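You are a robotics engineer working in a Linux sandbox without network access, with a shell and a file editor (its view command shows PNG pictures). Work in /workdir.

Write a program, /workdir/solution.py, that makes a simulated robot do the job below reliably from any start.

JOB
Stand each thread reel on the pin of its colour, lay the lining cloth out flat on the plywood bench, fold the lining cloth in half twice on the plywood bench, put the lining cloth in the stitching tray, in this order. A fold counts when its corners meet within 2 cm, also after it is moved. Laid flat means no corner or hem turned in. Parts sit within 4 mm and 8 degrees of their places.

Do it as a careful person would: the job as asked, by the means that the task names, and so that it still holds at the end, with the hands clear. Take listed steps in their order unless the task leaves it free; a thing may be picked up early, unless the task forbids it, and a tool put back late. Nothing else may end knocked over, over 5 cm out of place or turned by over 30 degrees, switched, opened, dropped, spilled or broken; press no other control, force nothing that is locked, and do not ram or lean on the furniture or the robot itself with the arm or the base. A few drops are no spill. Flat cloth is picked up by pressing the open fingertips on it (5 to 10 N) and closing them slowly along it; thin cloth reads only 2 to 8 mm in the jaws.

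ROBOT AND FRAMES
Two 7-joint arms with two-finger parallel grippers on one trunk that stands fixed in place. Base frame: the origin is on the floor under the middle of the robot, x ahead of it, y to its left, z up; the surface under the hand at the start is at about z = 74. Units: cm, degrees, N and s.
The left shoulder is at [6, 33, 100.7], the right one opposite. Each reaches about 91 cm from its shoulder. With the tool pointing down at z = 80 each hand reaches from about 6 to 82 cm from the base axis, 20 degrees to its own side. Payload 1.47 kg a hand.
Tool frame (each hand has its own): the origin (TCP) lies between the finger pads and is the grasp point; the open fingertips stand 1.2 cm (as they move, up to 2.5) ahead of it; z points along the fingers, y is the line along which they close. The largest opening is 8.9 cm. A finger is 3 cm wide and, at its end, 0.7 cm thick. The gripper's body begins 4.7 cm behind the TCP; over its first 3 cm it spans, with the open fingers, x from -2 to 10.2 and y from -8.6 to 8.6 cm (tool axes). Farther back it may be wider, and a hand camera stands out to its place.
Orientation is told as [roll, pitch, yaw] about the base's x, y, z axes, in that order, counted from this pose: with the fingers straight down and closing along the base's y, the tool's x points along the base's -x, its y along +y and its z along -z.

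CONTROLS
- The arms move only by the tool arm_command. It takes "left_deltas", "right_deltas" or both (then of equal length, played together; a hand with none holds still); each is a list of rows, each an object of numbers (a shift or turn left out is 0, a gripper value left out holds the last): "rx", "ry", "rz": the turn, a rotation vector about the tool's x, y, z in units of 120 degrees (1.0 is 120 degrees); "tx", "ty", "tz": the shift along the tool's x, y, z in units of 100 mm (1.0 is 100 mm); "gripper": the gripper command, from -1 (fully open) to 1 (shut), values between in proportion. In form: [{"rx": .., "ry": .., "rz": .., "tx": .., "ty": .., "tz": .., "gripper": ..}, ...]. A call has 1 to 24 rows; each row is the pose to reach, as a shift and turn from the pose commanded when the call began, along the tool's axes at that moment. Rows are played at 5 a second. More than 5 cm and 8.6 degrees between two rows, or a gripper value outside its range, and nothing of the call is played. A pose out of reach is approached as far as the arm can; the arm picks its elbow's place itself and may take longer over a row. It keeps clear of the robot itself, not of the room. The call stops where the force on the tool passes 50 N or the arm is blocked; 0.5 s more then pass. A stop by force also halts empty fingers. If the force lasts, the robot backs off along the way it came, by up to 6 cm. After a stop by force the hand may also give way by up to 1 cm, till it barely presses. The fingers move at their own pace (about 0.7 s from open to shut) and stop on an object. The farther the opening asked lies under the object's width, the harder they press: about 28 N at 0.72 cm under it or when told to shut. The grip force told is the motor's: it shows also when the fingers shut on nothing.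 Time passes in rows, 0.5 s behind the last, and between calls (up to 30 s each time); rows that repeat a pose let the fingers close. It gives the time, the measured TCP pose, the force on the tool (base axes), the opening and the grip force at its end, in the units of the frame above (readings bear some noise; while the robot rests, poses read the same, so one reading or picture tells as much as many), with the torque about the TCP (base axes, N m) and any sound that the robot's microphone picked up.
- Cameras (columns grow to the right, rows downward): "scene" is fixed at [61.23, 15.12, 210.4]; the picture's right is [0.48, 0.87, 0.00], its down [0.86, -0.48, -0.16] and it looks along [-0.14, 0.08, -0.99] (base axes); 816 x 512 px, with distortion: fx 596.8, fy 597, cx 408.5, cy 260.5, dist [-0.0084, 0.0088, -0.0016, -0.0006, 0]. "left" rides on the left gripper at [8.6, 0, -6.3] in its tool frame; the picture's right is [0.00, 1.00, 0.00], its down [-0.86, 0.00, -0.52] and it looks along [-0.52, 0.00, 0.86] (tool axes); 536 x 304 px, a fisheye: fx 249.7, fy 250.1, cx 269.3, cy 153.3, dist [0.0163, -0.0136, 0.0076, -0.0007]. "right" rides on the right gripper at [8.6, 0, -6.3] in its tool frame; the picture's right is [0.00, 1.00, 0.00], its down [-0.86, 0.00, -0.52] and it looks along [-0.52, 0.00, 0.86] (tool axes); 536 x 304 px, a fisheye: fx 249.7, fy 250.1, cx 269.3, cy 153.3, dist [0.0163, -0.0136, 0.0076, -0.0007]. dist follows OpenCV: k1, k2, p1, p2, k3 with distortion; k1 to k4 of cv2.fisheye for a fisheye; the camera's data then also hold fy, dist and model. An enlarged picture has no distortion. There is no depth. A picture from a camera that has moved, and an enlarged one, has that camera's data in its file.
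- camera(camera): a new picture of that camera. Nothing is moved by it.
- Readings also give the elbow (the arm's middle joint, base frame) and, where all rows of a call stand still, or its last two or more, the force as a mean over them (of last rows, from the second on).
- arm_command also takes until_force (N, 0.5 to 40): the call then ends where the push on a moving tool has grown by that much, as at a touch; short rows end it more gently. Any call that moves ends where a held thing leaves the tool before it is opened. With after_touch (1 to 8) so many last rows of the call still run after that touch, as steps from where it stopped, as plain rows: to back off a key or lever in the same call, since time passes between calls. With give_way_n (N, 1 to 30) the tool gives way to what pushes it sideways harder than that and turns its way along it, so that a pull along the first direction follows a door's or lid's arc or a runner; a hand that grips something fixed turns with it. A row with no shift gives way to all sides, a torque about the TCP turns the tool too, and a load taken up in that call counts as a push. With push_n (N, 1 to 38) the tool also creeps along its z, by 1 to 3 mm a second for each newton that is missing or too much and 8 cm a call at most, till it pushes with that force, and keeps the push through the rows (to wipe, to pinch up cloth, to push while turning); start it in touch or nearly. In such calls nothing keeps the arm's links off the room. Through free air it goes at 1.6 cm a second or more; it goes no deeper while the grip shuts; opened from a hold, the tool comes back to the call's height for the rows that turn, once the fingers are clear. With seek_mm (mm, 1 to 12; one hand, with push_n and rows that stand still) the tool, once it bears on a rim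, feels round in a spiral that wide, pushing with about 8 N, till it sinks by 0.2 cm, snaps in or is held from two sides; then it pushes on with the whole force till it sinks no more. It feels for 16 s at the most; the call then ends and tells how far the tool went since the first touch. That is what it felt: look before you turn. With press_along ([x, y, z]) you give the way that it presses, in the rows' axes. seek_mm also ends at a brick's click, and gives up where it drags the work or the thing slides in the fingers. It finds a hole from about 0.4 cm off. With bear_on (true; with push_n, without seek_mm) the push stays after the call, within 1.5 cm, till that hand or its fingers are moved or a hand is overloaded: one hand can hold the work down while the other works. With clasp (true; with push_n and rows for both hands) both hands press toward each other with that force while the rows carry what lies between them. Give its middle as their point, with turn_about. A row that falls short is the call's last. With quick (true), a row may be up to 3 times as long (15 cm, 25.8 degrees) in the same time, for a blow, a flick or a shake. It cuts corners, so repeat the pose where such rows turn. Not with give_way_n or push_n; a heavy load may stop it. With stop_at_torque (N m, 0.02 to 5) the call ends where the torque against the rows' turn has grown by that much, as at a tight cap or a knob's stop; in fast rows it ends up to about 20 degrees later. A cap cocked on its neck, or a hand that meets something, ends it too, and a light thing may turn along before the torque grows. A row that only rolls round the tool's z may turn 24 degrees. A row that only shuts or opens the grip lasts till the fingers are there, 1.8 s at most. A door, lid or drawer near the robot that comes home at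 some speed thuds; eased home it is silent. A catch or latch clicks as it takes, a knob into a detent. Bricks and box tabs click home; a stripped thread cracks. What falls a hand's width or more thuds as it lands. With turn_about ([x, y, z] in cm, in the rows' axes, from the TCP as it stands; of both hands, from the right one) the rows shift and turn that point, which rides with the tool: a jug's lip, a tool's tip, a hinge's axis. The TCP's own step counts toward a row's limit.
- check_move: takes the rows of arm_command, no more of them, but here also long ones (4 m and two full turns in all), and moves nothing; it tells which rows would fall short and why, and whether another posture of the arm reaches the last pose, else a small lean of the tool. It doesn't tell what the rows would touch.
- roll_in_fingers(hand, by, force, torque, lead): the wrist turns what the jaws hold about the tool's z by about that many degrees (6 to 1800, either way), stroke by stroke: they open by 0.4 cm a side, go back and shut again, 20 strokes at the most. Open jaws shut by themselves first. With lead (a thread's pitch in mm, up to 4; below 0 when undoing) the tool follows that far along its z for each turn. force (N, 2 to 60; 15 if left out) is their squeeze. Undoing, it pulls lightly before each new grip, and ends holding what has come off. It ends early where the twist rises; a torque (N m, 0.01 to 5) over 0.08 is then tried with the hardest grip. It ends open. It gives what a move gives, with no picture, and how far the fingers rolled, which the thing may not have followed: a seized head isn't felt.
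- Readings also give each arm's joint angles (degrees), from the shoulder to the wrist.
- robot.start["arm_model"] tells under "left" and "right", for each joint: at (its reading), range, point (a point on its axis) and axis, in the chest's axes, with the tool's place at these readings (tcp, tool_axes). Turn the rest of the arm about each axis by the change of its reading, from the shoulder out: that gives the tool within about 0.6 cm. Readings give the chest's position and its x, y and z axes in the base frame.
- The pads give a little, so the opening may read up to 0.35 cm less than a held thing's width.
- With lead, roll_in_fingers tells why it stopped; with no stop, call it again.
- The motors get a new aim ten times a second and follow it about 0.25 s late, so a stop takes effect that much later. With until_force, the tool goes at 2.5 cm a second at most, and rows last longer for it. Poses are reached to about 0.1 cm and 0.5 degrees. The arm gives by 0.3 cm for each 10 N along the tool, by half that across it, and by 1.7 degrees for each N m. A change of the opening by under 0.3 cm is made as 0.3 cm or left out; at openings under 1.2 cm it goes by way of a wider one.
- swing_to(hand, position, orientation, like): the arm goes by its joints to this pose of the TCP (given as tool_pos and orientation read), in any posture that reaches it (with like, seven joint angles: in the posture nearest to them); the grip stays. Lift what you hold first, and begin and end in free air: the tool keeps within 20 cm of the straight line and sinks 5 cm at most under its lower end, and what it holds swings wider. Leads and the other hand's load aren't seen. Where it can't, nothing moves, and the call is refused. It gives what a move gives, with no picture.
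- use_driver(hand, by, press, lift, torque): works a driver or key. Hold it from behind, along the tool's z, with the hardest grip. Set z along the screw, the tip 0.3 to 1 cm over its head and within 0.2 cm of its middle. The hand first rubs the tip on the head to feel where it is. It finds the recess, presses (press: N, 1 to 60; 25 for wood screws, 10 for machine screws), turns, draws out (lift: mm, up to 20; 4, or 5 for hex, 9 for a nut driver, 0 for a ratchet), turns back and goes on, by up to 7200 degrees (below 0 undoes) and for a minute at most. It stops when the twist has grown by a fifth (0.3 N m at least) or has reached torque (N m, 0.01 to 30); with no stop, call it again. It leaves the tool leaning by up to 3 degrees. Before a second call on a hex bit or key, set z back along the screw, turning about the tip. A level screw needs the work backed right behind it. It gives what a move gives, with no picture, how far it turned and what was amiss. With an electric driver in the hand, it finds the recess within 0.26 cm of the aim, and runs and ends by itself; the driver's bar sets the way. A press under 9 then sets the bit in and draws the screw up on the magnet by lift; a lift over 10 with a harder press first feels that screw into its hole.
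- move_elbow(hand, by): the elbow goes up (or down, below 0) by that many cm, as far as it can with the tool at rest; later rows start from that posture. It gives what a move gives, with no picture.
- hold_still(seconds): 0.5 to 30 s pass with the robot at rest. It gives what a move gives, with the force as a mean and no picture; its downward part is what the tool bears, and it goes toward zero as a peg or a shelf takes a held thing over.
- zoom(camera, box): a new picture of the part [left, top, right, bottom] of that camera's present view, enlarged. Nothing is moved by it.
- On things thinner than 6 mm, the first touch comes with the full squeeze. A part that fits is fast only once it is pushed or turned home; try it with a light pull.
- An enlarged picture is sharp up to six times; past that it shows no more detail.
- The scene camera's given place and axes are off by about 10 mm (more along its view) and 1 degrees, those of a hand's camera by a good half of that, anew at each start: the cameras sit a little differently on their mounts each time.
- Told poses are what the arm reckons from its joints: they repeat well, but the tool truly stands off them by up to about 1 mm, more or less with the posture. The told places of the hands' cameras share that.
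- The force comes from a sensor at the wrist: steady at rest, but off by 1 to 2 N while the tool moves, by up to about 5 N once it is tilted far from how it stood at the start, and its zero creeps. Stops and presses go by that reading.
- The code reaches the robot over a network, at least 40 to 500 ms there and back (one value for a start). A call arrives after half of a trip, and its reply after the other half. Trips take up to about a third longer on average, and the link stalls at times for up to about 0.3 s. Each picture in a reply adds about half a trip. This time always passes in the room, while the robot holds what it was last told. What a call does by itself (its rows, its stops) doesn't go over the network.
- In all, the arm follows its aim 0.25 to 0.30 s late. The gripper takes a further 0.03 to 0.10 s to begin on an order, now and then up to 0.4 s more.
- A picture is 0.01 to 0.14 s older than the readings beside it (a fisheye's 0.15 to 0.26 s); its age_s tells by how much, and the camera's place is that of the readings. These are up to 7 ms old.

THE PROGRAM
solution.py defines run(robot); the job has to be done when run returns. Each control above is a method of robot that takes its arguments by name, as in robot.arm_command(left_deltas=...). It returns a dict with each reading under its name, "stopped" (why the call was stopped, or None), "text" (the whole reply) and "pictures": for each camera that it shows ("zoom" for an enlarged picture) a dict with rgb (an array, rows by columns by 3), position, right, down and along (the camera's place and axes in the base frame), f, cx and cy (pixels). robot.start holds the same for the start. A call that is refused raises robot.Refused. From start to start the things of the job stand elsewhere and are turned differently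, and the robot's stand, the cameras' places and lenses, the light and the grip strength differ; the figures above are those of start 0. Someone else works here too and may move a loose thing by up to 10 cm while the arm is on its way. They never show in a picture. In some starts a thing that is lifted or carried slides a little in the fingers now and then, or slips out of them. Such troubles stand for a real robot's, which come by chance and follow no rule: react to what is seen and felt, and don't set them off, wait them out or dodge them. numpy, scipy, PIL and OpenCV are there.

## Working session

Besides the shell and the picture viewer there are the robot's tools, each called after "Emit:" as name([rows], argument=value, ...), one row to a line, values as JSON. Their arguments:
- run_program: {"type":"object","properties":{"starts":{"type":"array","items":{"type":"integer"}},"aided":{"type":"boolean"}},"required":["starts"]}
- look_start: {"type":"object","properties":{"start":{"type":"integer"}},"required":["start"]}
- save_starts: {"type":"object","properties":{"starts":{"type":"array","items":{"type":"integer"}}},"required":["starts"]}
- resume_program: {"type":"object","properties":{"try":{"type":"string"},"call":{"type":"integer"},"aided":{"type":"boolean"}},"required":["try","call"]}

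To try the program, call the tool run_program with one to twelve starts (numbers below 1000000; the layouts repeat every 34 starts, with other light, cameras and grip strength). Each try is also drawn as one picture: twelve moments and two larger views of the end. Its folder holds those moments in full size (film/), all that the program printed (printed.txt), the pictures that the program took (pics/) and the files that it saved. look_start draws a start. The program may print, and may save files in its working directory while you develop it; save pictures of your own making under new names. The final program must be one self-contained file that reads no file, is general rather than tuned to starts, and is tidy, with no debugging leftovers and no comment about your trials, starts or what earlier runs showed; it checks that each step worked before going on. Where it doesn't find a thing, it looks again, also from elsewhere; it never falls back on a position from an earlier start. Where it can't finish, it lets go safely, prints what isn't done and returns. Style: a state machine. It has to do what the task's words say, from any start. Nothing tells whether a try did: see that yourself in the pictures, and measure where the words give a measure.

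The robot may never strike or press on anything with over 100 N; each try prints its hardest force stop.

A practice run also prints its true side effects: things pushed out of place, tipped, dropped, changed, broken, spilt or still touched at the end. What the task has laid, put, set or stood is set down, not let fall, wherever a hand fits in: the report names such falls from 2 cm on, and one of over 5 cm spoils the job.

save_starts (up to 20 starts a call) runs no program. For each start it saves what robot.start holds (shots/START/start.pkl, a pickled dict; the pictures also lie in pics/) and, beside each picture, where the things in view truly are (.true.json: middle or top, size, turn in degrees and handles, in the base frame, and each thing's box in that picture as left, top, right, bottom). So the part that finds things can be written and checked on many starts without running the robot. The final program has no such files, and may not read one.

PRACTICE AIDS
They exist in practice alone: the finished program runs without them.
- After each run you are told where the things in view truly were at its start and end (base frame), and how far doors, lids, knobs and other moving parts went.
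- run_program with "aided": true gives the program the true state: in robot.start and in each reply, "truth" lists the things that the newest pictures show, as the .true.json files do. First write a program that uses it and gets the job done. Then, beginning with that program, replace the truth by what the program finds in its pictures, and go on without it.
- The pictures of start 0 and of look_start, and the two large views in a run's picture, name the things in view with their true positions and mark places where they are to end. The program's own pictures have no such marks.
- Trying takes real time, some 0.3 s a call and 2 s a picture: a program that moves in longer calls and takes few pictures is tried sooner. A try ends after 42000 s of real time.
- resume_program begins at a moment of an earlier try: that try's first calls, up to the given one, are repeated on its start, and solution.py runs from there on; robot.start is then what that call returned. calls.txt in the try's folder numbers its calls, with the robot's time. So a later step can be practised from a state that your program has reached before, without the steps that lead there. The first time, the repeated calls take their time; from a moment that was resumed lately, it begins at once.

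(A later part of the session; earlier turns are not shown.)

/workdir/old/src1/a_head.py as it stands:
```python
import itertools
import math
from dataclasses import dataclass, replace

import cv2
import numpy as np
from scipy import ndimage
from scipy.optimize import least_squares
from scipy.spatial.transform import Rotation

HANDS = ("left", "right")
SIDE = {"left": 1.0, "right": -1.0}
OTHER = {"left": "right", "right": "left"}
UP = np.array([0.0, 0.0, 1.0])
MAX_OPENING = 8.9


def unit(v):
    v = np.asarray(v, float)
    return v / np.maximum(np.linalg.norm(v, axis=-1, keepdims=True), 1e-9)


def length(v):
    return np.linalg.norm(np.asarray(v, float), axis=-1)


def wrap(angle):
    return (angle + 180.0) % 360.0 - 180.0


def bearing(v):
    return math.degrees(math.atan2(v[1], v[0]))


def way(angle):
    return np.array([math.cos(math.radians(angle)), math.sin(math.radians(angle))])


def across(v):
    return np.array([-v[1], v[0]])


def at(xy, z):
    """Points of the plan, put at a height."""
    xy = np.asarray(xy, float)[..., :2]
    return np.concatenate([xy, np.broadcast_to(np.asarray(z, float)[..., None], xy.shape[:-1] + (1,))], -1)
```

```bash
cd /workdir; ls; wc -l src/*.py; cat build.sh; cat src/a_head.py src/b_arm.py
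```

```text
__pycache__
build.sh
dev
exp
old
pics
runs
shots
solution.py
src
start0
tmp
   67 src/a_head.py
  192 src/b_arm.py
  223 src/c_body.py
  139 src/d_view.py
  202 src/e_find.py
  187 src/f_world.py
  340 src/g_reels.py
    5 src/h_cloth.py
   37 src/z_main.py
 1392 total
#!/bin/bash
cd /workdir; cat src/*.py "$@" > solution.py; python -c "import ast;ast.parse(open('/workdir/solution.py').read())"
import itertools
import math
from collections import Counter
from dataclasses import dataclass, replace
from functools import cached_property

import cv2
import numpy as np
from scipy import ndimage
from scipy.optimize import least_squares
from scipy.spatial.transform import Rotation

HANDS = ("left", "right")
SIDE = {"left": 1.0, "right": -1.0}
OTHER = {"left": "right", "right": "left"}
UP = np.array([0.0, 0.0, 1.0])
MAX_OPENING = 8.9

# Sizes of the things of the job, in cm.
BENCH_Z, BENCH_DEPTH, BENCH_WIDTH = 74.0, 79.0, 116.5
BOARD_HALF, BOARD_THICKNESS = (15.0, 4.0), 0.9
REEL_RADIUS, REEL_HEIGHT, BORE_RADIUS = 1.5, 5.6, 0.46
TRAY_HALF, TRAY_RIM_Z, TRAY_FLOOR_Z = (14.0, 19.0), 77.5, 74.5
PIN_ROW, PIN_SPACING, PIN_TOP_Z = 14.7, 5.4, 79.5
DISC_RADIUS, DISC_Z = 2.2, 76.0
COLOURS = ("pink", "black", "white", "blue", "yellow")


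def unit(v):
    v = np.asarray(v, float)
    return v / np.maximum(np.linalg.norm(v, axis=-1, keepdims=True), 1e-9)


def length(v):
    return np.linalg.norm(np.asarray(v, float), axis=-1)


def wrap(angle):
    return (angle + 180.0) % 360.0 - 180.0


def bearing(v):
    return math.degrees(math.atan2(v[1], v[0]))


def way(angle):
    return np.array([math.cos(math.radians(angle)), math.sin(math.radians(angle))])


def across(v):
    return np.array([-v[1], v[0]])


def at(xy, z):
    """Points of the plan, put at a height."""
    xy = np.asarray(xy, float)[..., :2]
    return np.concatenate([xy, np.broadcast_to(np.asarray(z, float)[..., None], xy.shape[:-1] + (1,))], -1)


def turning(vector):
    """The matrix of a rotation vector in degrees."""
    return cv2.Rodrigues(np.radians(np.asarray(vector, float)))[0]


def spokes(count):
    angles = np.arange(count) * 2 * np.pi / count
    return np.column_stack([np.cos(angles), np.sin(angles)])


# ---------------------------------------------------------------- arm model

# The stretched right arm, seen from its shoulder; the left one is its mirror image.
JOINT_POINTS = np.array([[0, 0, 0], [0, 0, 0], [0, 0, 29.3], [5.25, 0, 29.3],
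                         [-2.5, 0, 63.55], [-2.5, 0, 63.55], [-10.1, 0, 73.25]])
TCP_POINT = np.array([-10.1, 0, 88.25])
JOINT_LOW = np.array([-168, -110, -168, 22, -168, -88, -168])
JOINT_HIGH = np.array([168, 112, 168, 171, 168, 170, 168])
# Balls that cover the links: link, middle, radius.
ARM_BALLS = np.array([
    [1, 0, 6, 0, 7], [1, 0, 5, 9, 6], [1, 0, 0, 17, 6], [2, 2, 1, 24, 6], [2, 5.25, 2, 29.3, 6],
    [3, 5.25, -7, 29.3, 6], [3, 1, -7, 34, 5.5], [3, -2.5, -4, 38, 5.5], [3, -2.5, 0, 42, 5.5],
    [4, -2.5, 0, 48, 5], [4, -2.5, -3.5, 54, 4], [4, -2.5, -6, 59, 4], [4, -2.5, -5, 63.55, 5],
    [5, -2.5, 0, 63.55, 5], [5, -2.5, 5, 63.55, 5], [5, -10.1, 4, 63.55, 5], [5, -10.1, 0, 64.5, 5],
    [5, -10.1, 0, 70, 5]])
# Balls that cover the gripper and its camera, in the tool's frame.
HAND_BALLS = np.array([
    [0, 0, -13, 4.2], [0, 2.6, -9.5, 3], [0, -2.6, -9.5, 3], [0, 0, -6.7, 2.2],
    [5.5, 0, -12, 1.8], [8.8, 0, -10, 1.8], [9.0, 1.0, -7.0, 2.2], [9.0, -1.0, -7.0, 2.2], [-4, 0, -13, 2.2]])
# The same for a finger: x, out from its pad, back from its tip, radius.
FINGER_BALLS = np.array([
    [1.05, 0.35, 0.5, 0.55], [-1.05, 0.35, 0.5, 0.55], [0, 0.35, 0.5, 0.55],
    [0.9, 0.6, 1.9, 0.75], [-0.9, 0.6, 1.9, 0.75], [0.7, 0.9, 3.4, 1.0], [-0.7, 0.9, 3.4, 1.0],
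    [0, 1.3, 4.9, 1.5], [0.9, 2.6, 6.2, 1.6], [-0.9, 2.6, 6.2, 1.6]])


@dataclass(frozen=True)
class Pose:
    """A tool pose. heading: the bearing of the camera's side with the fingers down.
    lean: the way in which the fingers are then tipped, as long as the angle in degrees."""
    pos: np.ndarray
    heading: float
    lean: tuple = (0.0, 0.0)

    @cached_property
    def axes(self):
        c, s = way(self.heading)
        upright = np.array([[c, s, 0.0], [s, -c, 0.0], [0.0, 0.0, -1.0]])
        return turning([self.lean[1], -self.lean[0], 0.0]) @ upright

    @staticmethod
    def tilted(pos, heading, tilt=0.0):
        return Pose(np.asarray(pos, float), heading, tuple(tilt * way(heading)))

    @staticmethod
    def from_axes(pos, axes):
        lean = unit(axes[:2, 2]) * math.degrees(math.acos(np.clip(-axes[2, 2], -1, 1)))
        return Pose(np.asarray(pos, float), bearing(axes[:, 0] @ turning([lean[1], -lean[0], 0.0])), tuple(lean))

    def to(self, pos):
        return replace(self, pos=np.asarray(pos, float))

    def shifted(self, by):
        by = np.asarray(by, float)
        return self.to(self.pos + (by if len(by) == 3 else at(by, 0.0)))

    def raised(self, by):
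        return self.shifted(by * UP)

    def at_height(self, z):
        return self.to(at(self.pos, z))

    def backed(self, by):
        return self.shifted(-by * self.axes[:, 2])

    def blend(self, other, t):
        lean = np.array(self.lean) * (1 - t) + np.array(other.lean) * t
        return Pose(self.pos * (1 - t) + other.pos * t,
                    self.heading * (1 - t) + other.heading * t, tuple(lean))


def tip_ahead(opening):
    """How far the fingertips stand ahead of the TCP; they swing on links of 5.5 cm."""
    return np.sqrt(5.5 ** 2 - (np.asarray(opening) / 2 - 0.9) ** 2) - 3.0


class Arm:
    """Kinematics of one arm, for many postures (rows of joint angles) at once."""

    def __init__(self, hand, chest):
        self.side = SIDE[hand]
        self.shoulder = np.asarray(chest) + [6.0, 33.0 * self.side, 0.0]

    def outward(self, pos):
        return bearing(np.asarray(pos)[:2] - self.shoulder[:2])

    def unwound(self, pose, roll=0.0):
        """The same pose, with its heading within half a turn of where a roll of the wrist points."""
        near = self.outward(pose.pos) + self.side * roll
        return replace(pose, heading=near + wrap(pose.heading - near))

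    def links(self, joints):
        """Each link's turn and the place of its joint."""
        count = len(joints)
        turn = np.broadcast_to(np.eye(3), (count, 3, 3))
        place = np.broadcast_to(self.shoulder, (count, 3))
        turns, places = [], []
        for k in range(7):
            place = place + turn @ (JOINT_POINTS[k] - JOINT_POINTS[max(k - 1, 0)])
            angle = np.radians(joints[:, k]) * (1.0 if k % 2 else -self.side)
            a, b, fixed = (2, 0, 1) if k % 2 else (0, 1, 2)
            step = np.zeros((count, 3, 3))
            step[:, fixed, fixed] = 1.0
            step[:, a, a] = step[:, b, b] = np.cos(angle)
            step[:, b, a] = np.sin(angle)
            step[:, a, b] = -step[:, b, a]
            turn = turn @ step
            turns.append(turn)
            places.append(place)
        return np.stack(turns, 1), np.stack(places, 1)

    @staticmethod
    def tool(turns, places):
        return places[:, 6] + turns[:, 6] @ (TCP_POINT - JOINT_POINTS[6]), turns[:, 6] * [-1.0, -1.0, 1.0]

    def step_toward(self, joints, pos, axes, swivel=None):
        """One least-motion step toward tool poses. With swivel (degrees, outward positive)
        the elbow is steered too. Returns the new joints and the miss before the step, in cm."""
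        turns, places = self.links(joints)
        tcp, tool_axes = self.tool(turns, places)
        spin = np.where((np.arange(7) % 2 == 1)[:, None], turns[..., 1], -self.side * turns[..., 2])
        jacobian = np.concatenate([np.cross(spin, tcp[:, None] - places) / 50.0, spin], 2)
        twist = 0.5 * np.cross(tool_axes, axes, axis=1).sum(2)
        error = np.concatenate([(pos - tcp) / 50.0, twist], 1)
        miss = 50.0 * length(error)
        if swivel is not None:
            tips = np.cross(spin, spin[:, 3:4])[..., 2:] * (np.arange(7) < 3)[:, None]
            wanted = -self.side * np.sin(np.radians(swivel))
            jacobian = np.concatenate([jacobian, 0.3 * tips], 2)
            error = np.column_stack([error, 0.3 * (wanted - spin[:, 3, 2])])
        damping = 1e-4 + 0.05 * np.square(error).sum(1)
        normal = jacobian.transpose(0, 2, 1) @ jacobian + damping[:, None, None] * np.eye(error.shape[1])
        return joints + np.degrees(jacobian @ np.linalg.solve(normal, error[..., None]))[..., 0], miss

    def solve(self, poses, swivel=0.0):
        """Elbow-up postures for poses, and which of them are reached within the joints' ranges."""
        pos = np.array([p.pos for p in poses])
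        axes = np.array([p.axes for p in poses])
        back = pos - 24.7 * axes[..., 2] - self.shoulder
        out = unit(back[:, :2])
        tilt = np.arctan2((axes[:, :2, 2] * out).sum(1), -axes[:, 2, 2])
        radius, height = length(back[:, :2]) - 7.6 * np.cos(tilt), back[:, 2] - 7.6 * np.sin(tilt)
        span = np.clip(np.hypot(radius, height), 12.0, 63.5)
        upper, fore = 29.77, 35.12
        shoulder = np.degrees(np.arctan2(radius, height)
                              - np.arccos((upper ** 2 + span ** 2 - fore ** 2) / (2 * upper * span))) - 10.2
        elbow = 202.9 - np.degrees(np.arccos((upper ** 2 + fore ** 2 - span ** 2) / (2 * upper * fore)))
        facing = np.degrees(np.arctan2(out[:, 1], out[:, 0]))
        roll = wrap(np.array([p.heading for p in poses]) - facing)
        zero = np.zeros(len(poses))
        joints = np.column_stack([-self.side * facing, shoulder, zero, elbow, zero,
                                  180 - np.degrees(tilt) - shoulder - elbow, self.side * roll])
        for _ in range(14):
            joints, miss = self.step_toward(joints, pos, axes, swivel)
        return joints, (miss < 0.1) & self.in_range(joints)

    def follow(self, joints, paths):
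        """The postures by which the arm follows paths (equally long lists of poses) from first
        postures, and which of the paths it can keep to."""
        postures, kept = [joints], np.ones(len(joints), bool)
        for poses in zip(*paths):
            pos, axes = np.array([p.pos for p in poses]), np.array([p.axes for p in poses])
            for _ in range(5):
                joints, miss = self.step_toward(joints, pos, axes)
            postures.append(joints)
            kept &= (miss < 0.2) & self.in_range(joints)
        return np.stack(postures, 1), kept

    @staticmethod
    def in_range(joints):
        """Within the joints' ranges, and away from where shoulder or wrist lose a freedom."""
        sines, cosines = np.sin(np.radians(joints)) ** 2, np.cos(np.radians(joints)) ** 2
        return (((joints > JOINT_LOW) & (joints < JOINT_HIGH)).all(-1)
                & (sines[..., 1] + cosines[..., 2] > 0.25) & (sines[..., 5] + cosines[..., 4] > 0.15))

    def balls(self, joints, opening):
        """Middles and radii of the balls that cover arm, hand and fingers, in that order."""
        turns, places = self.links(joints)
        link = ARM_BALLS[:, 0].astype(int)
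        offsets = ARM_BALLS[:, 1:4] * [1.0, -self.side, 1.0] - JOINT_POINTS[link]
        middles = places[:, link] + (turns[:, link] @ offsets[..., None])[..., 0]
        hand, radii = hand_balls(*self.tool(turns, places), opening)
        return np.concatenate([middles, hand], 1), np.concatenate([ARM_BALLS[:, 4], radii])


def hand_balls(pos, axes, opening):
    x, out, back, radius = FINGER_BALLS.T
    fingers = [np.column_stack([x, s * (opening / 2 + out), tip_ahead(opening) - back, radius]) for s in (1, -1)]
    balls = np.vstack([HAND_BALLS, *fingers])
    return pos[:, None] + balls[:, :3] @ axes.transpose(0, 2, 1), balls[:, 3]
```

```bash
cd /workdir; cat src/c_body.py src/d_view.py
```

```text
# ---------------------------------------------------------------- motion

class Setback(Exception):
    """A step has not gone as planned; the state machine looks again and decides anew."""


def block(centre, half=(0.0, 0.0), top=300.0, bottom=0.0, yaw=0.0, rounding=0.0):
    """An upright obstacle: a box in the plan, grown by rounding."""
    return [centre[0], centre[1], *half, *way(yaw), rounding, bottom, top]


def gaps(points, blocks):
    """The distance of each point from the nearest block; below zero inside."""
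    nearest = np.full(points.shape[:-1], np.inf)
    for x, y, half_x, half_y, c, s, rounding, bottom, top in blocks:
        dx, dy = points[..., 0] - x, points[..., 1] - y
        a, b = np.abs(c * dx + s * dy) - half_x, np.abs(c * dy - s * dx) - half_y
        side = np.hypot(np.maximum(a, 0), np.maximum(b, 0)) + np.minimum(np.maximum(a, b), 0) - rounding
        over = np.maximum(points[..., 2] - top, bottom - points[..., 2])
        gap = np.hypot(np.maximum(side, 0), np.maximum(over, 0)) + np.minimum(np.maximum(side, over), 0)
        nearest = np.minimum(nearest, gap)
    return nearest


def between(keys, counts):
    """The poses along key poses, so many to each leg."""
    return [a.blend(b, k / n) for a, b, n in zip(keys, keys[1:], counts) for k in range(1, n + 1)]


def steps_needed(a, b, shift, turn):
    turned = abs(b.heading - a.heading) + length(np.subtract(b.lean, a.lean))
    return max(1, math.ceil(max(length(b.pos - a.pos) / shift, turned / turn)))


@dataclass
class Route:
    """Key poses for a hand, the postures along them, and the least room to spare in cm."""
    hand: str
    keys: list
    postures: np.ndarray
    room: float
    cost: float


class Body:
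    """The two arms: their readings, and moves that keep clear of the blocks around them."""

    MARGINS = np.repeat([2.0, 0.7, 0.1], [len(ARM_BALLS), len(HAND_BALLS), 2 * len(FINGER_BALLS)])

    def __init__(self, robot):
        self.robot = robot
        self.readings = dict(robot.start)
        self.arm = {h: Arm(h, robot.start["chest position"]) for h in HANDS}

    def call(self, control, **arguments):
        reply = getattr(self.robot, control)(**arguments)
        self.readings.update(reply)
        return reply

    @staticmethod
    def check(reply):
        if reply["stopped"]:
            raise Setback(reply["stopped"])

    def opening(self, hand):
        return self.readings[hand + "_width"]

    def force(self, hand):
        return np.array(self.readings[hand + "_ft_force"])

    def joints(self, hand):
        return np.array(self.readings[hand + "_joint angles"], float)

    def pose(self, hand):
        """The measured pose; its heading is unwound as the wrist joint is."""
        turn = Rotation.from_euler("xyz", self.readings[hand + "_orientation"], degrees=True)
        pose = Pose.from_axes(self.readings[hand + "_tool_pos"], turn.as_matrix() * [-1.0, 1.0, -1.0])
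        return self.arm[hand].unwound(pose, self.joints(hand)[6])

    # Planning.

    def room(self, hand, postures, opening, blocks, other=None):
        """For each posture, the room to spare among blocks and beside the other arm's postures."""
        middles, radii = self.arm[hand].balls(postures.reshape(-1, 7), opening)
        spare = gaps(middles, blocks) - radii - self.MARGINS
        solid = len(ARM_BALLS) + len(HAND_BALLS)
        above = middles[:, :solid, 2] - BENCH_Z - (radii + self.MARGINS)[:solid]
        room = np.minimum(spare.min(1), above.min(1))
        if other is not None:
            others, other_radii = self.arm[OTHER[hand]].balls(other.reshape(-1, 7), opening)
            squares = (np.square(middles).sum(2)[:, :, None] + np.square(others).sum(2)[:, None]
                       - 2 * middles @ others.transpose(0, 2, 1))
            apart = np.sqrt(np.maximum(squares, 0)) - radii[:, None] - other_radii
            room = np.minimum(room, apart.min((1, 2)) - 2.5)
        return room.reshape(postures.shape[:-1])

    def routes(self, hand, options, opening, blocks, swivels=(0.0, -25.0), other=None):
        """The routes for those options that a hand can follow. An option is a cost and a list of key poses."""
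        arm = self.arm[hand]
        options = [(cost + abs(swivel) / 10, keys, swivel) for cost, keys in options for swivel in swivels]
        first, reached = arm.solve([o[1][0] for o in options], np.array([o[2] for o in options]))
        options = [option for option, fine in zip(options, reached) if fine]
        if not options:
            return []
        counts = np.max([[steps_needed(a, b, 4.0, 12.0) for a, b in zip(keys, keys[1:])]
                         for _, keys, _ in options], 0).astype(int)
        postures, kept = arm.follow(first[reached], [between(keys, counts) for _, keys, _ in options])
        room = self.room(hand, postures, opening, blocks, other).min(1)
        return [Route(hand, keys, postures[k], room[k], cost) for k, (cost, keys, _) in enumerate(options) if kept[k]]

    def clear_route(self, hand, options, opening, blocks, **how):
        """The cheapest route with room to spare, or None."""
        options = sorted(options, key=lambda option: option[0])
        for first in range(0, len(options), 40):
            routes = [r for r in self.routes(hand, options[first:first + 40], opening, blocks, **how) if r.room > 0]
            if routes:
                return min(routes, key=lambda route: route.cost + 40 * max(0.0, 1.0 - route.room))
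        return None

    def best_route(self, hand, options, opening, blocks):
        """The same beside the other arm as it stands; there has to be one."""
        route = self.clear_route(hand, options, opening, blocks, other=self.joints(OTHER[hand]))
        if route is None:
            raise Setback(f"no clear route for the {hand} hand")
        return route

    def swing_room(self, hand, starts, ends, blocks):
        """The room to spare along swings between postures."""
        shares = np.linspace(0.0, 1.0, 17)[:, None]
        postures = starts[:, None] * (1 - shares) + ends[:, None] * shares
        return self.room(hand, postures, self.opening(hand), blocks, self.joints(OTHER[hand]))

    # Moving.

    def swing(self, hand, posture, splits=3):
        """Goes to a posture by the joints, in parts if the tool would stray far from a straight line."""
        arm = self.arm[hand]
        postures = np.linspace(self.joints(hand), posture, 9)
        pos, axes = arm.tool(*arm.links(postures))
        strays = length(pos - np.linspace(pos[0], pos[-1], 9)).max() > 19 or pos[:, 2].min() < pos[::8, 2].min() - 4
        if not (strays and splits):
            orientation = Rotation.from_matrix(axes[-1] * [-1.0, 1.0, -1.0]).as_euler("xyz", degrees=True)
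            try:
                return self.check(self.call("swing_to", hand=hand, position=pos[-1].tolist(),
                                            orientation=orientation.tolist(), like=posture.tolist()))
            except self.robot.Refused:
                if not splits:
                    raise
        self.swing(hand, postures[4], splits - 1)
        return self.swing(hand, posture, splits - 1)

    def travel(self, route, blocks):
        """Swings a hand to the beginning of a route, by way of another posture if need be."""
        hand, arm = route.hand, self.arm[route.hand]
        start, end = self.joints(hand)[None], route.postures[:1]
        direct = self.swing_room(hand, start, end, blocks)[0]
        needed = min(direct[0] - 0.5, direct[-1] - 0.5, 0.0)
        if direct.min() < needed:
            here, there = self.pose(hand), route.keys[0]
            poses = [here.blend(there, t).shifted([ahead, aside, up]) for aside in (0.0, -12.0)
                     for ahead in (0.0, 10.0, -12.0) for up in (4.0, 10.0, -5.0) for t in (0.5, 0.0, 1.0)]
            stops, reached = arm.solve(poses * 2, np.repeat([0.0, -25.0], len(poses)))
            room = np.minimum(self.swing_room(hand, start, stops, blocks), self.swing_room(hand, stops, end, blocks))
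            room = np.where(reached, np.minimum(room.min(1), needed), -np.inf)
            if max(room.max(), direct.min()) < needed - 1.0:
                raise Setback(f"no clear way for the {hand} arm")
            if room.max() > direct.min():
                self.swing(hand, stops[room.argmax()])
        self.swing(hand, end[0])

    def withdraw(self, hand, height, blocks):
        """Takes a hand up to a height, by the way that leaves most room."""
        here = self.pose(hand)
        ends = [here.at_height(max(height, here.pos[2])).shifted(by) for by in [(0.0, 0.0), *5.0 * spokes(8)]]
        starts = np.tile(self.joints(hand), (len(ends), 1))
        postures, kept = self.arm[hand].follow(starts, [between([here, end], [6]) for end in ends])
        room = self.room(hand, postures, self.opening(hand), blocks, self.joints(OTHER[hand]))
        self.attempt({hand: ends[np.argmax(np.minimum(room, 0.0).mean(1) + kept)]}, speed=12.0)

    def play(self, tracks, **options):
        """Plays lists of (pose, opening), a list for each hand. Returns the last reply."""
        count = len(next(iter(tracks.values())))
        for first in range(0, count, 24):
            rows = {h + "_deltas": self.rows(t[first - 1][0] if first else self.pose(h), t[first:first + 24])
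                    for h, t in tracks.items()}
            reply = self.call("arm_command", **rows, **options)
            if reply["stopped"]:
                break
        return reply

    @staticmethod
    def rows(now, track):
        back = now.axes.T
        rows = []
        for pose, opening in track:
            shift = back @ (pose.pos - now.pos) / 10.0
            turn = Rotation.from_matrix(back @ pose.axes).as_rotvec(degrees=True) / 120.0
            row = dict(zip(("tx", "ty", "tz", "rx", "ry", "rz"), map(float, (*shift, *turn))))
            if opening is not None:
                row["gripper"] = float(np.clip(1.0 - 2.0 * opening / MAX_OPENING, -1.0, 1.0))
            rows.append(row)
        return rows

    def attempt(self, *legs, speed=22.0, **options):
        """Goes through legs and returns the last reply. A leg maps hands to poses and may hold
        "speed" (cm/s), "open" (hands to openings) and "wait" (seconds at its end)."""
        hands = [h for h in HANDS if any(h in leg or h in leg.get("open", {}) for leg in legs)]
        last = {h: self.pose(h) for h in hands}
        tracks = {h: [] for h in hands}
        for leg in legs:
            goal = {h: leg.get(h, last[h]) for h in hands}
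            count = max(steps_needed(last[h], goal[h], leg.get("speed", speed) / 5.0, 7.5) for h in hands)
            for h in hands:
                poses = between([last[h], goal[h]], [count]) + [goal[h]] * round(5 * leg.get("wait", 0))
                tracks[h] += [(pose, leg.get("open", {}).get(h)) for pose in poses]
            last = goal
        return self.play(tracks, **options)

    def move(self, *legs, **options):
        """The same for a move that must not be stopped."""
        self.check(self.attempt(*legs, **options))


# ---------------------------------------------------------------- cameras

def tones(rgb):
    """Logarithmic lightness, redness and blueness: a colour cast only shifts them."""
    red, green, blue = np.moveaxis(np.log(np.asarray(rgb, np.float32) + 8.0), -1, 0)
    return np.stack([(red + green + blue) / 3, red - green, blue - green], -1)


class Camera:
    """What is learnt of a camera: the errors of its mount and lens, and the tone in which it sees the bench."""

    def __init__(self, name, picture):
        self.name = name
        self.error = np.zeros(7)  # shift in cm, turn in degrees, focal length in per cent
        self.doubt = np.array([1.0, 1.0, 2.0, 1.0, 1.0, 1.0, 1.0]) * (1.0 if name == "scene" else 0.6)
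        self.wood = np.zeros(3, np.float32)
        seen = View(self, picture).tones_at(Grid((28.0, -25.0), (95.0, 45.0), 1.0).points(BENCH_Z))
        seen = seen[(seen[..., 1] < 0.5) & (seen[..., 0] > np.nanpercentile(seen[..., 0], 40))]
        self.wood = np.median(seen, 0)


class Grid:
    """Square cells over a part of the plan; rows run along x and columns along y."""

    def __init__(self, low, high, cell):
        self.low, self.cell = np.asarray(low, float)[:2], cell
        self.shape = tuple(np.ceil((np.asarray(high)[:2] - self.low) / cell).astype(int))

    def place(self, cells):
        return self.low + np.asarray(cells) * self.cell

    def points(self, z):
        return at(self.place(np.moveaxis(np.indices(self.shape), 0, -1)), z)

    def read(self, values, xy):
        cells = np.moveaxis((np.asarray(xy)[..., :2] - self.low) / self.cell, -1, 0)
        found = ndimage.map_coordinates(values, cells.reshape(2, -1), order=1, mode="nearest")
        return found.reshape(cells.shape[1:])


class View:
    """A picture with its camera's geometry, and balls that cover the arms as they then stood."""

    def __init__(self, camera, picture, balls=()):
        self.camera, self.picture, self.balls = camera, picture, list(balls)
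        self.rgb = np.ascontiguousarray(picture["rgb"])
        self.size = np.array(self.rgb.shape[1::-1])
        self.focal = np.array([picture["f"], picture.get("fy", picture["f"])])
        self.middle = np.array([picture["cx"], picture["cy"]])
        self.told_axes = np.column_stack([picture["right"], picture["down"], picture["along"]])

    @property
    def position(self):
        return self.picture["position"] + self.told_axes @ self.camera.error[:3]

    @property
    def axes(self):
        return self.told_axes @ turning(self.camera.error[3:6])

    def pixels(self, points, anywhere=False):
        """Where points show in the picture; NaN for those outside it."""
        x, y, z = np.moveaxis((np.asarray(points, float) - self.position) @ self.axes, -1, 0)
        radius = np.hypot(x, y) + 1e-9
        angle = np.arctan2(radius, z)
        model = self.picture.get("model")
        if model == "fisheye":
            scale = angle * np.polyval([*self.picture["dist"][3::-1], 1.0], angle ** 2) / radius
            x, y = x * scale, y * scale
        else:
            x, y = x / np.maximum(z, 1e-3), y / np.maximum(z, 1e-3)
            if model:
                k1, k2, p1, p2, k3 = self.picture["dist"]
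                r2 = x * x + y * y
                scale = np.polyval([k3, k2, k1, 1.0], r2) + 2 * (p1 * y + p2 * x)
                x, y = x * scale + p2 * r2, y * scale + p1 * r2
        pixels = np.stack([x, y], -1) * self.focal * (1 + self.camera.error[6] / 100) + self.middle
        shown = (angle < 1.05) & ((pixels >= 0) & (pixels <= self.size - 1)).all(-1)
        return np.where(shown[..., None] | anywhere, pixels, np.nan)

    def tones_at(self, points):
        """The tones seen toward points, counted from the bench's; NaN outside the picture."""
        pixels = self.pixels(points).astype(np.float32)
        lookup = np.nan_to_num(pixels).reshape(-1, pixels.shape[-2], 2)
        rgb = cv2.remap(self.rgb, lookup, None, cv2.INTER_LINEAR).reshape(*pixels.shape[:-1], 3)
        return tones(rgb) - self.camera.wood + 0 * pixels[..., :1]

    def hidden(self, points, more_balls=()):
        """Which points lie behind the arms, or behind more balls."""
        rays = unit(np.asarray(points, float) - self.position).astype(np.float32)
        behind = np.zeros(rays.shape[:-1], bool)
        for middle, radius in self.balls + list(more_balls):
            distance = length(middle - self.position)
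            if distance > 2.5 * radius:
                behind |= rays @ unit(middle - self.position).astype(np.float32) > math.cos(radius / distance)
        return behind

    def slid(self, points, z):
        """Points moved along their lines of sight to a height."""
        rays = np.asarray(points, float) - self.position
        return self.position + rays * ((z - self.position[2]) / rays[..., 2])[..., None]


def ring_mean(values, inner, outer, cell):
    reach = math.ceil(outer / cell)
    radius = np.hypot(*np.mgrid[-reach:reach + 1, -reach:reach + 1]) * cell
    kernel = ((radius >= inner) & (radius <= outer)).astype(np.float32)
    return cv2.filter2D(np.asarray(values, np.float32), -1, kernel / kernel.sum())


def peaks(score, least, apart):
    """The cells where a score tops its surroundings, best first."""
    cells = np.argwhere((score > least) & (score == ndimage.maximum_filter(score, apart)))
    return cells[np.argsort(-score[tuple(cells.T)])]


def fit_circle(view, centre, radius):
    """Fits the rim of an evenly coloured level disc near a point of its plane. Returns its middle,
    its radius and the share of the rim that is seen."""
    z, middle, rays = centre[2], np.array(centre[:2]), spokes(64)
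    for span in (0.3 * radius, 0.18 * radius):
        radii = radius + np.linspace(-span, span, 41)
        seen = view.tones_at(at(middle + rays[:, None] * radii[:, None], z))
        change = length(ndimage.gaussian_filter1d(seen * [1.0, 2.0, 2.0], 2.0, axis=1, order=1, mode="nearest"))
        shown = np.isfinite(change).all(1)
        if shown.sum() < 32:
            return np.array(centre), radius, 0.0
        change = change[shown]
        near = np.abs(np.arange(41) - change.argmax(1)[:, None]) <= 8
        weights = np.maximum(change - 0.6 * change.max(1, keepdims=True), 1e-9) * near
        rim = middle + rays[shown] * (weights @ radii / weights.sum(1))[:, None]
        for tolerance in (0.3, 0.2, 0.1, 0.06, 0.05, 0.05):
            misses = length(rim - middle) - radius
            trust = 1 / (1 + (misses / tolerance) ** 2)
            slopes = np.column_stack([unit(rim - middle), np.ones(len(rim))])
            step = np.linalg.lstsq(slopes * trust[:, None], misses * trust, rcond=None)[0]
            middle, radius = middle + step[:2], radius + step[2]
    return at(middle, z), radius, np.sum(np.abs(misses) < 0.1) / len(rays)
```

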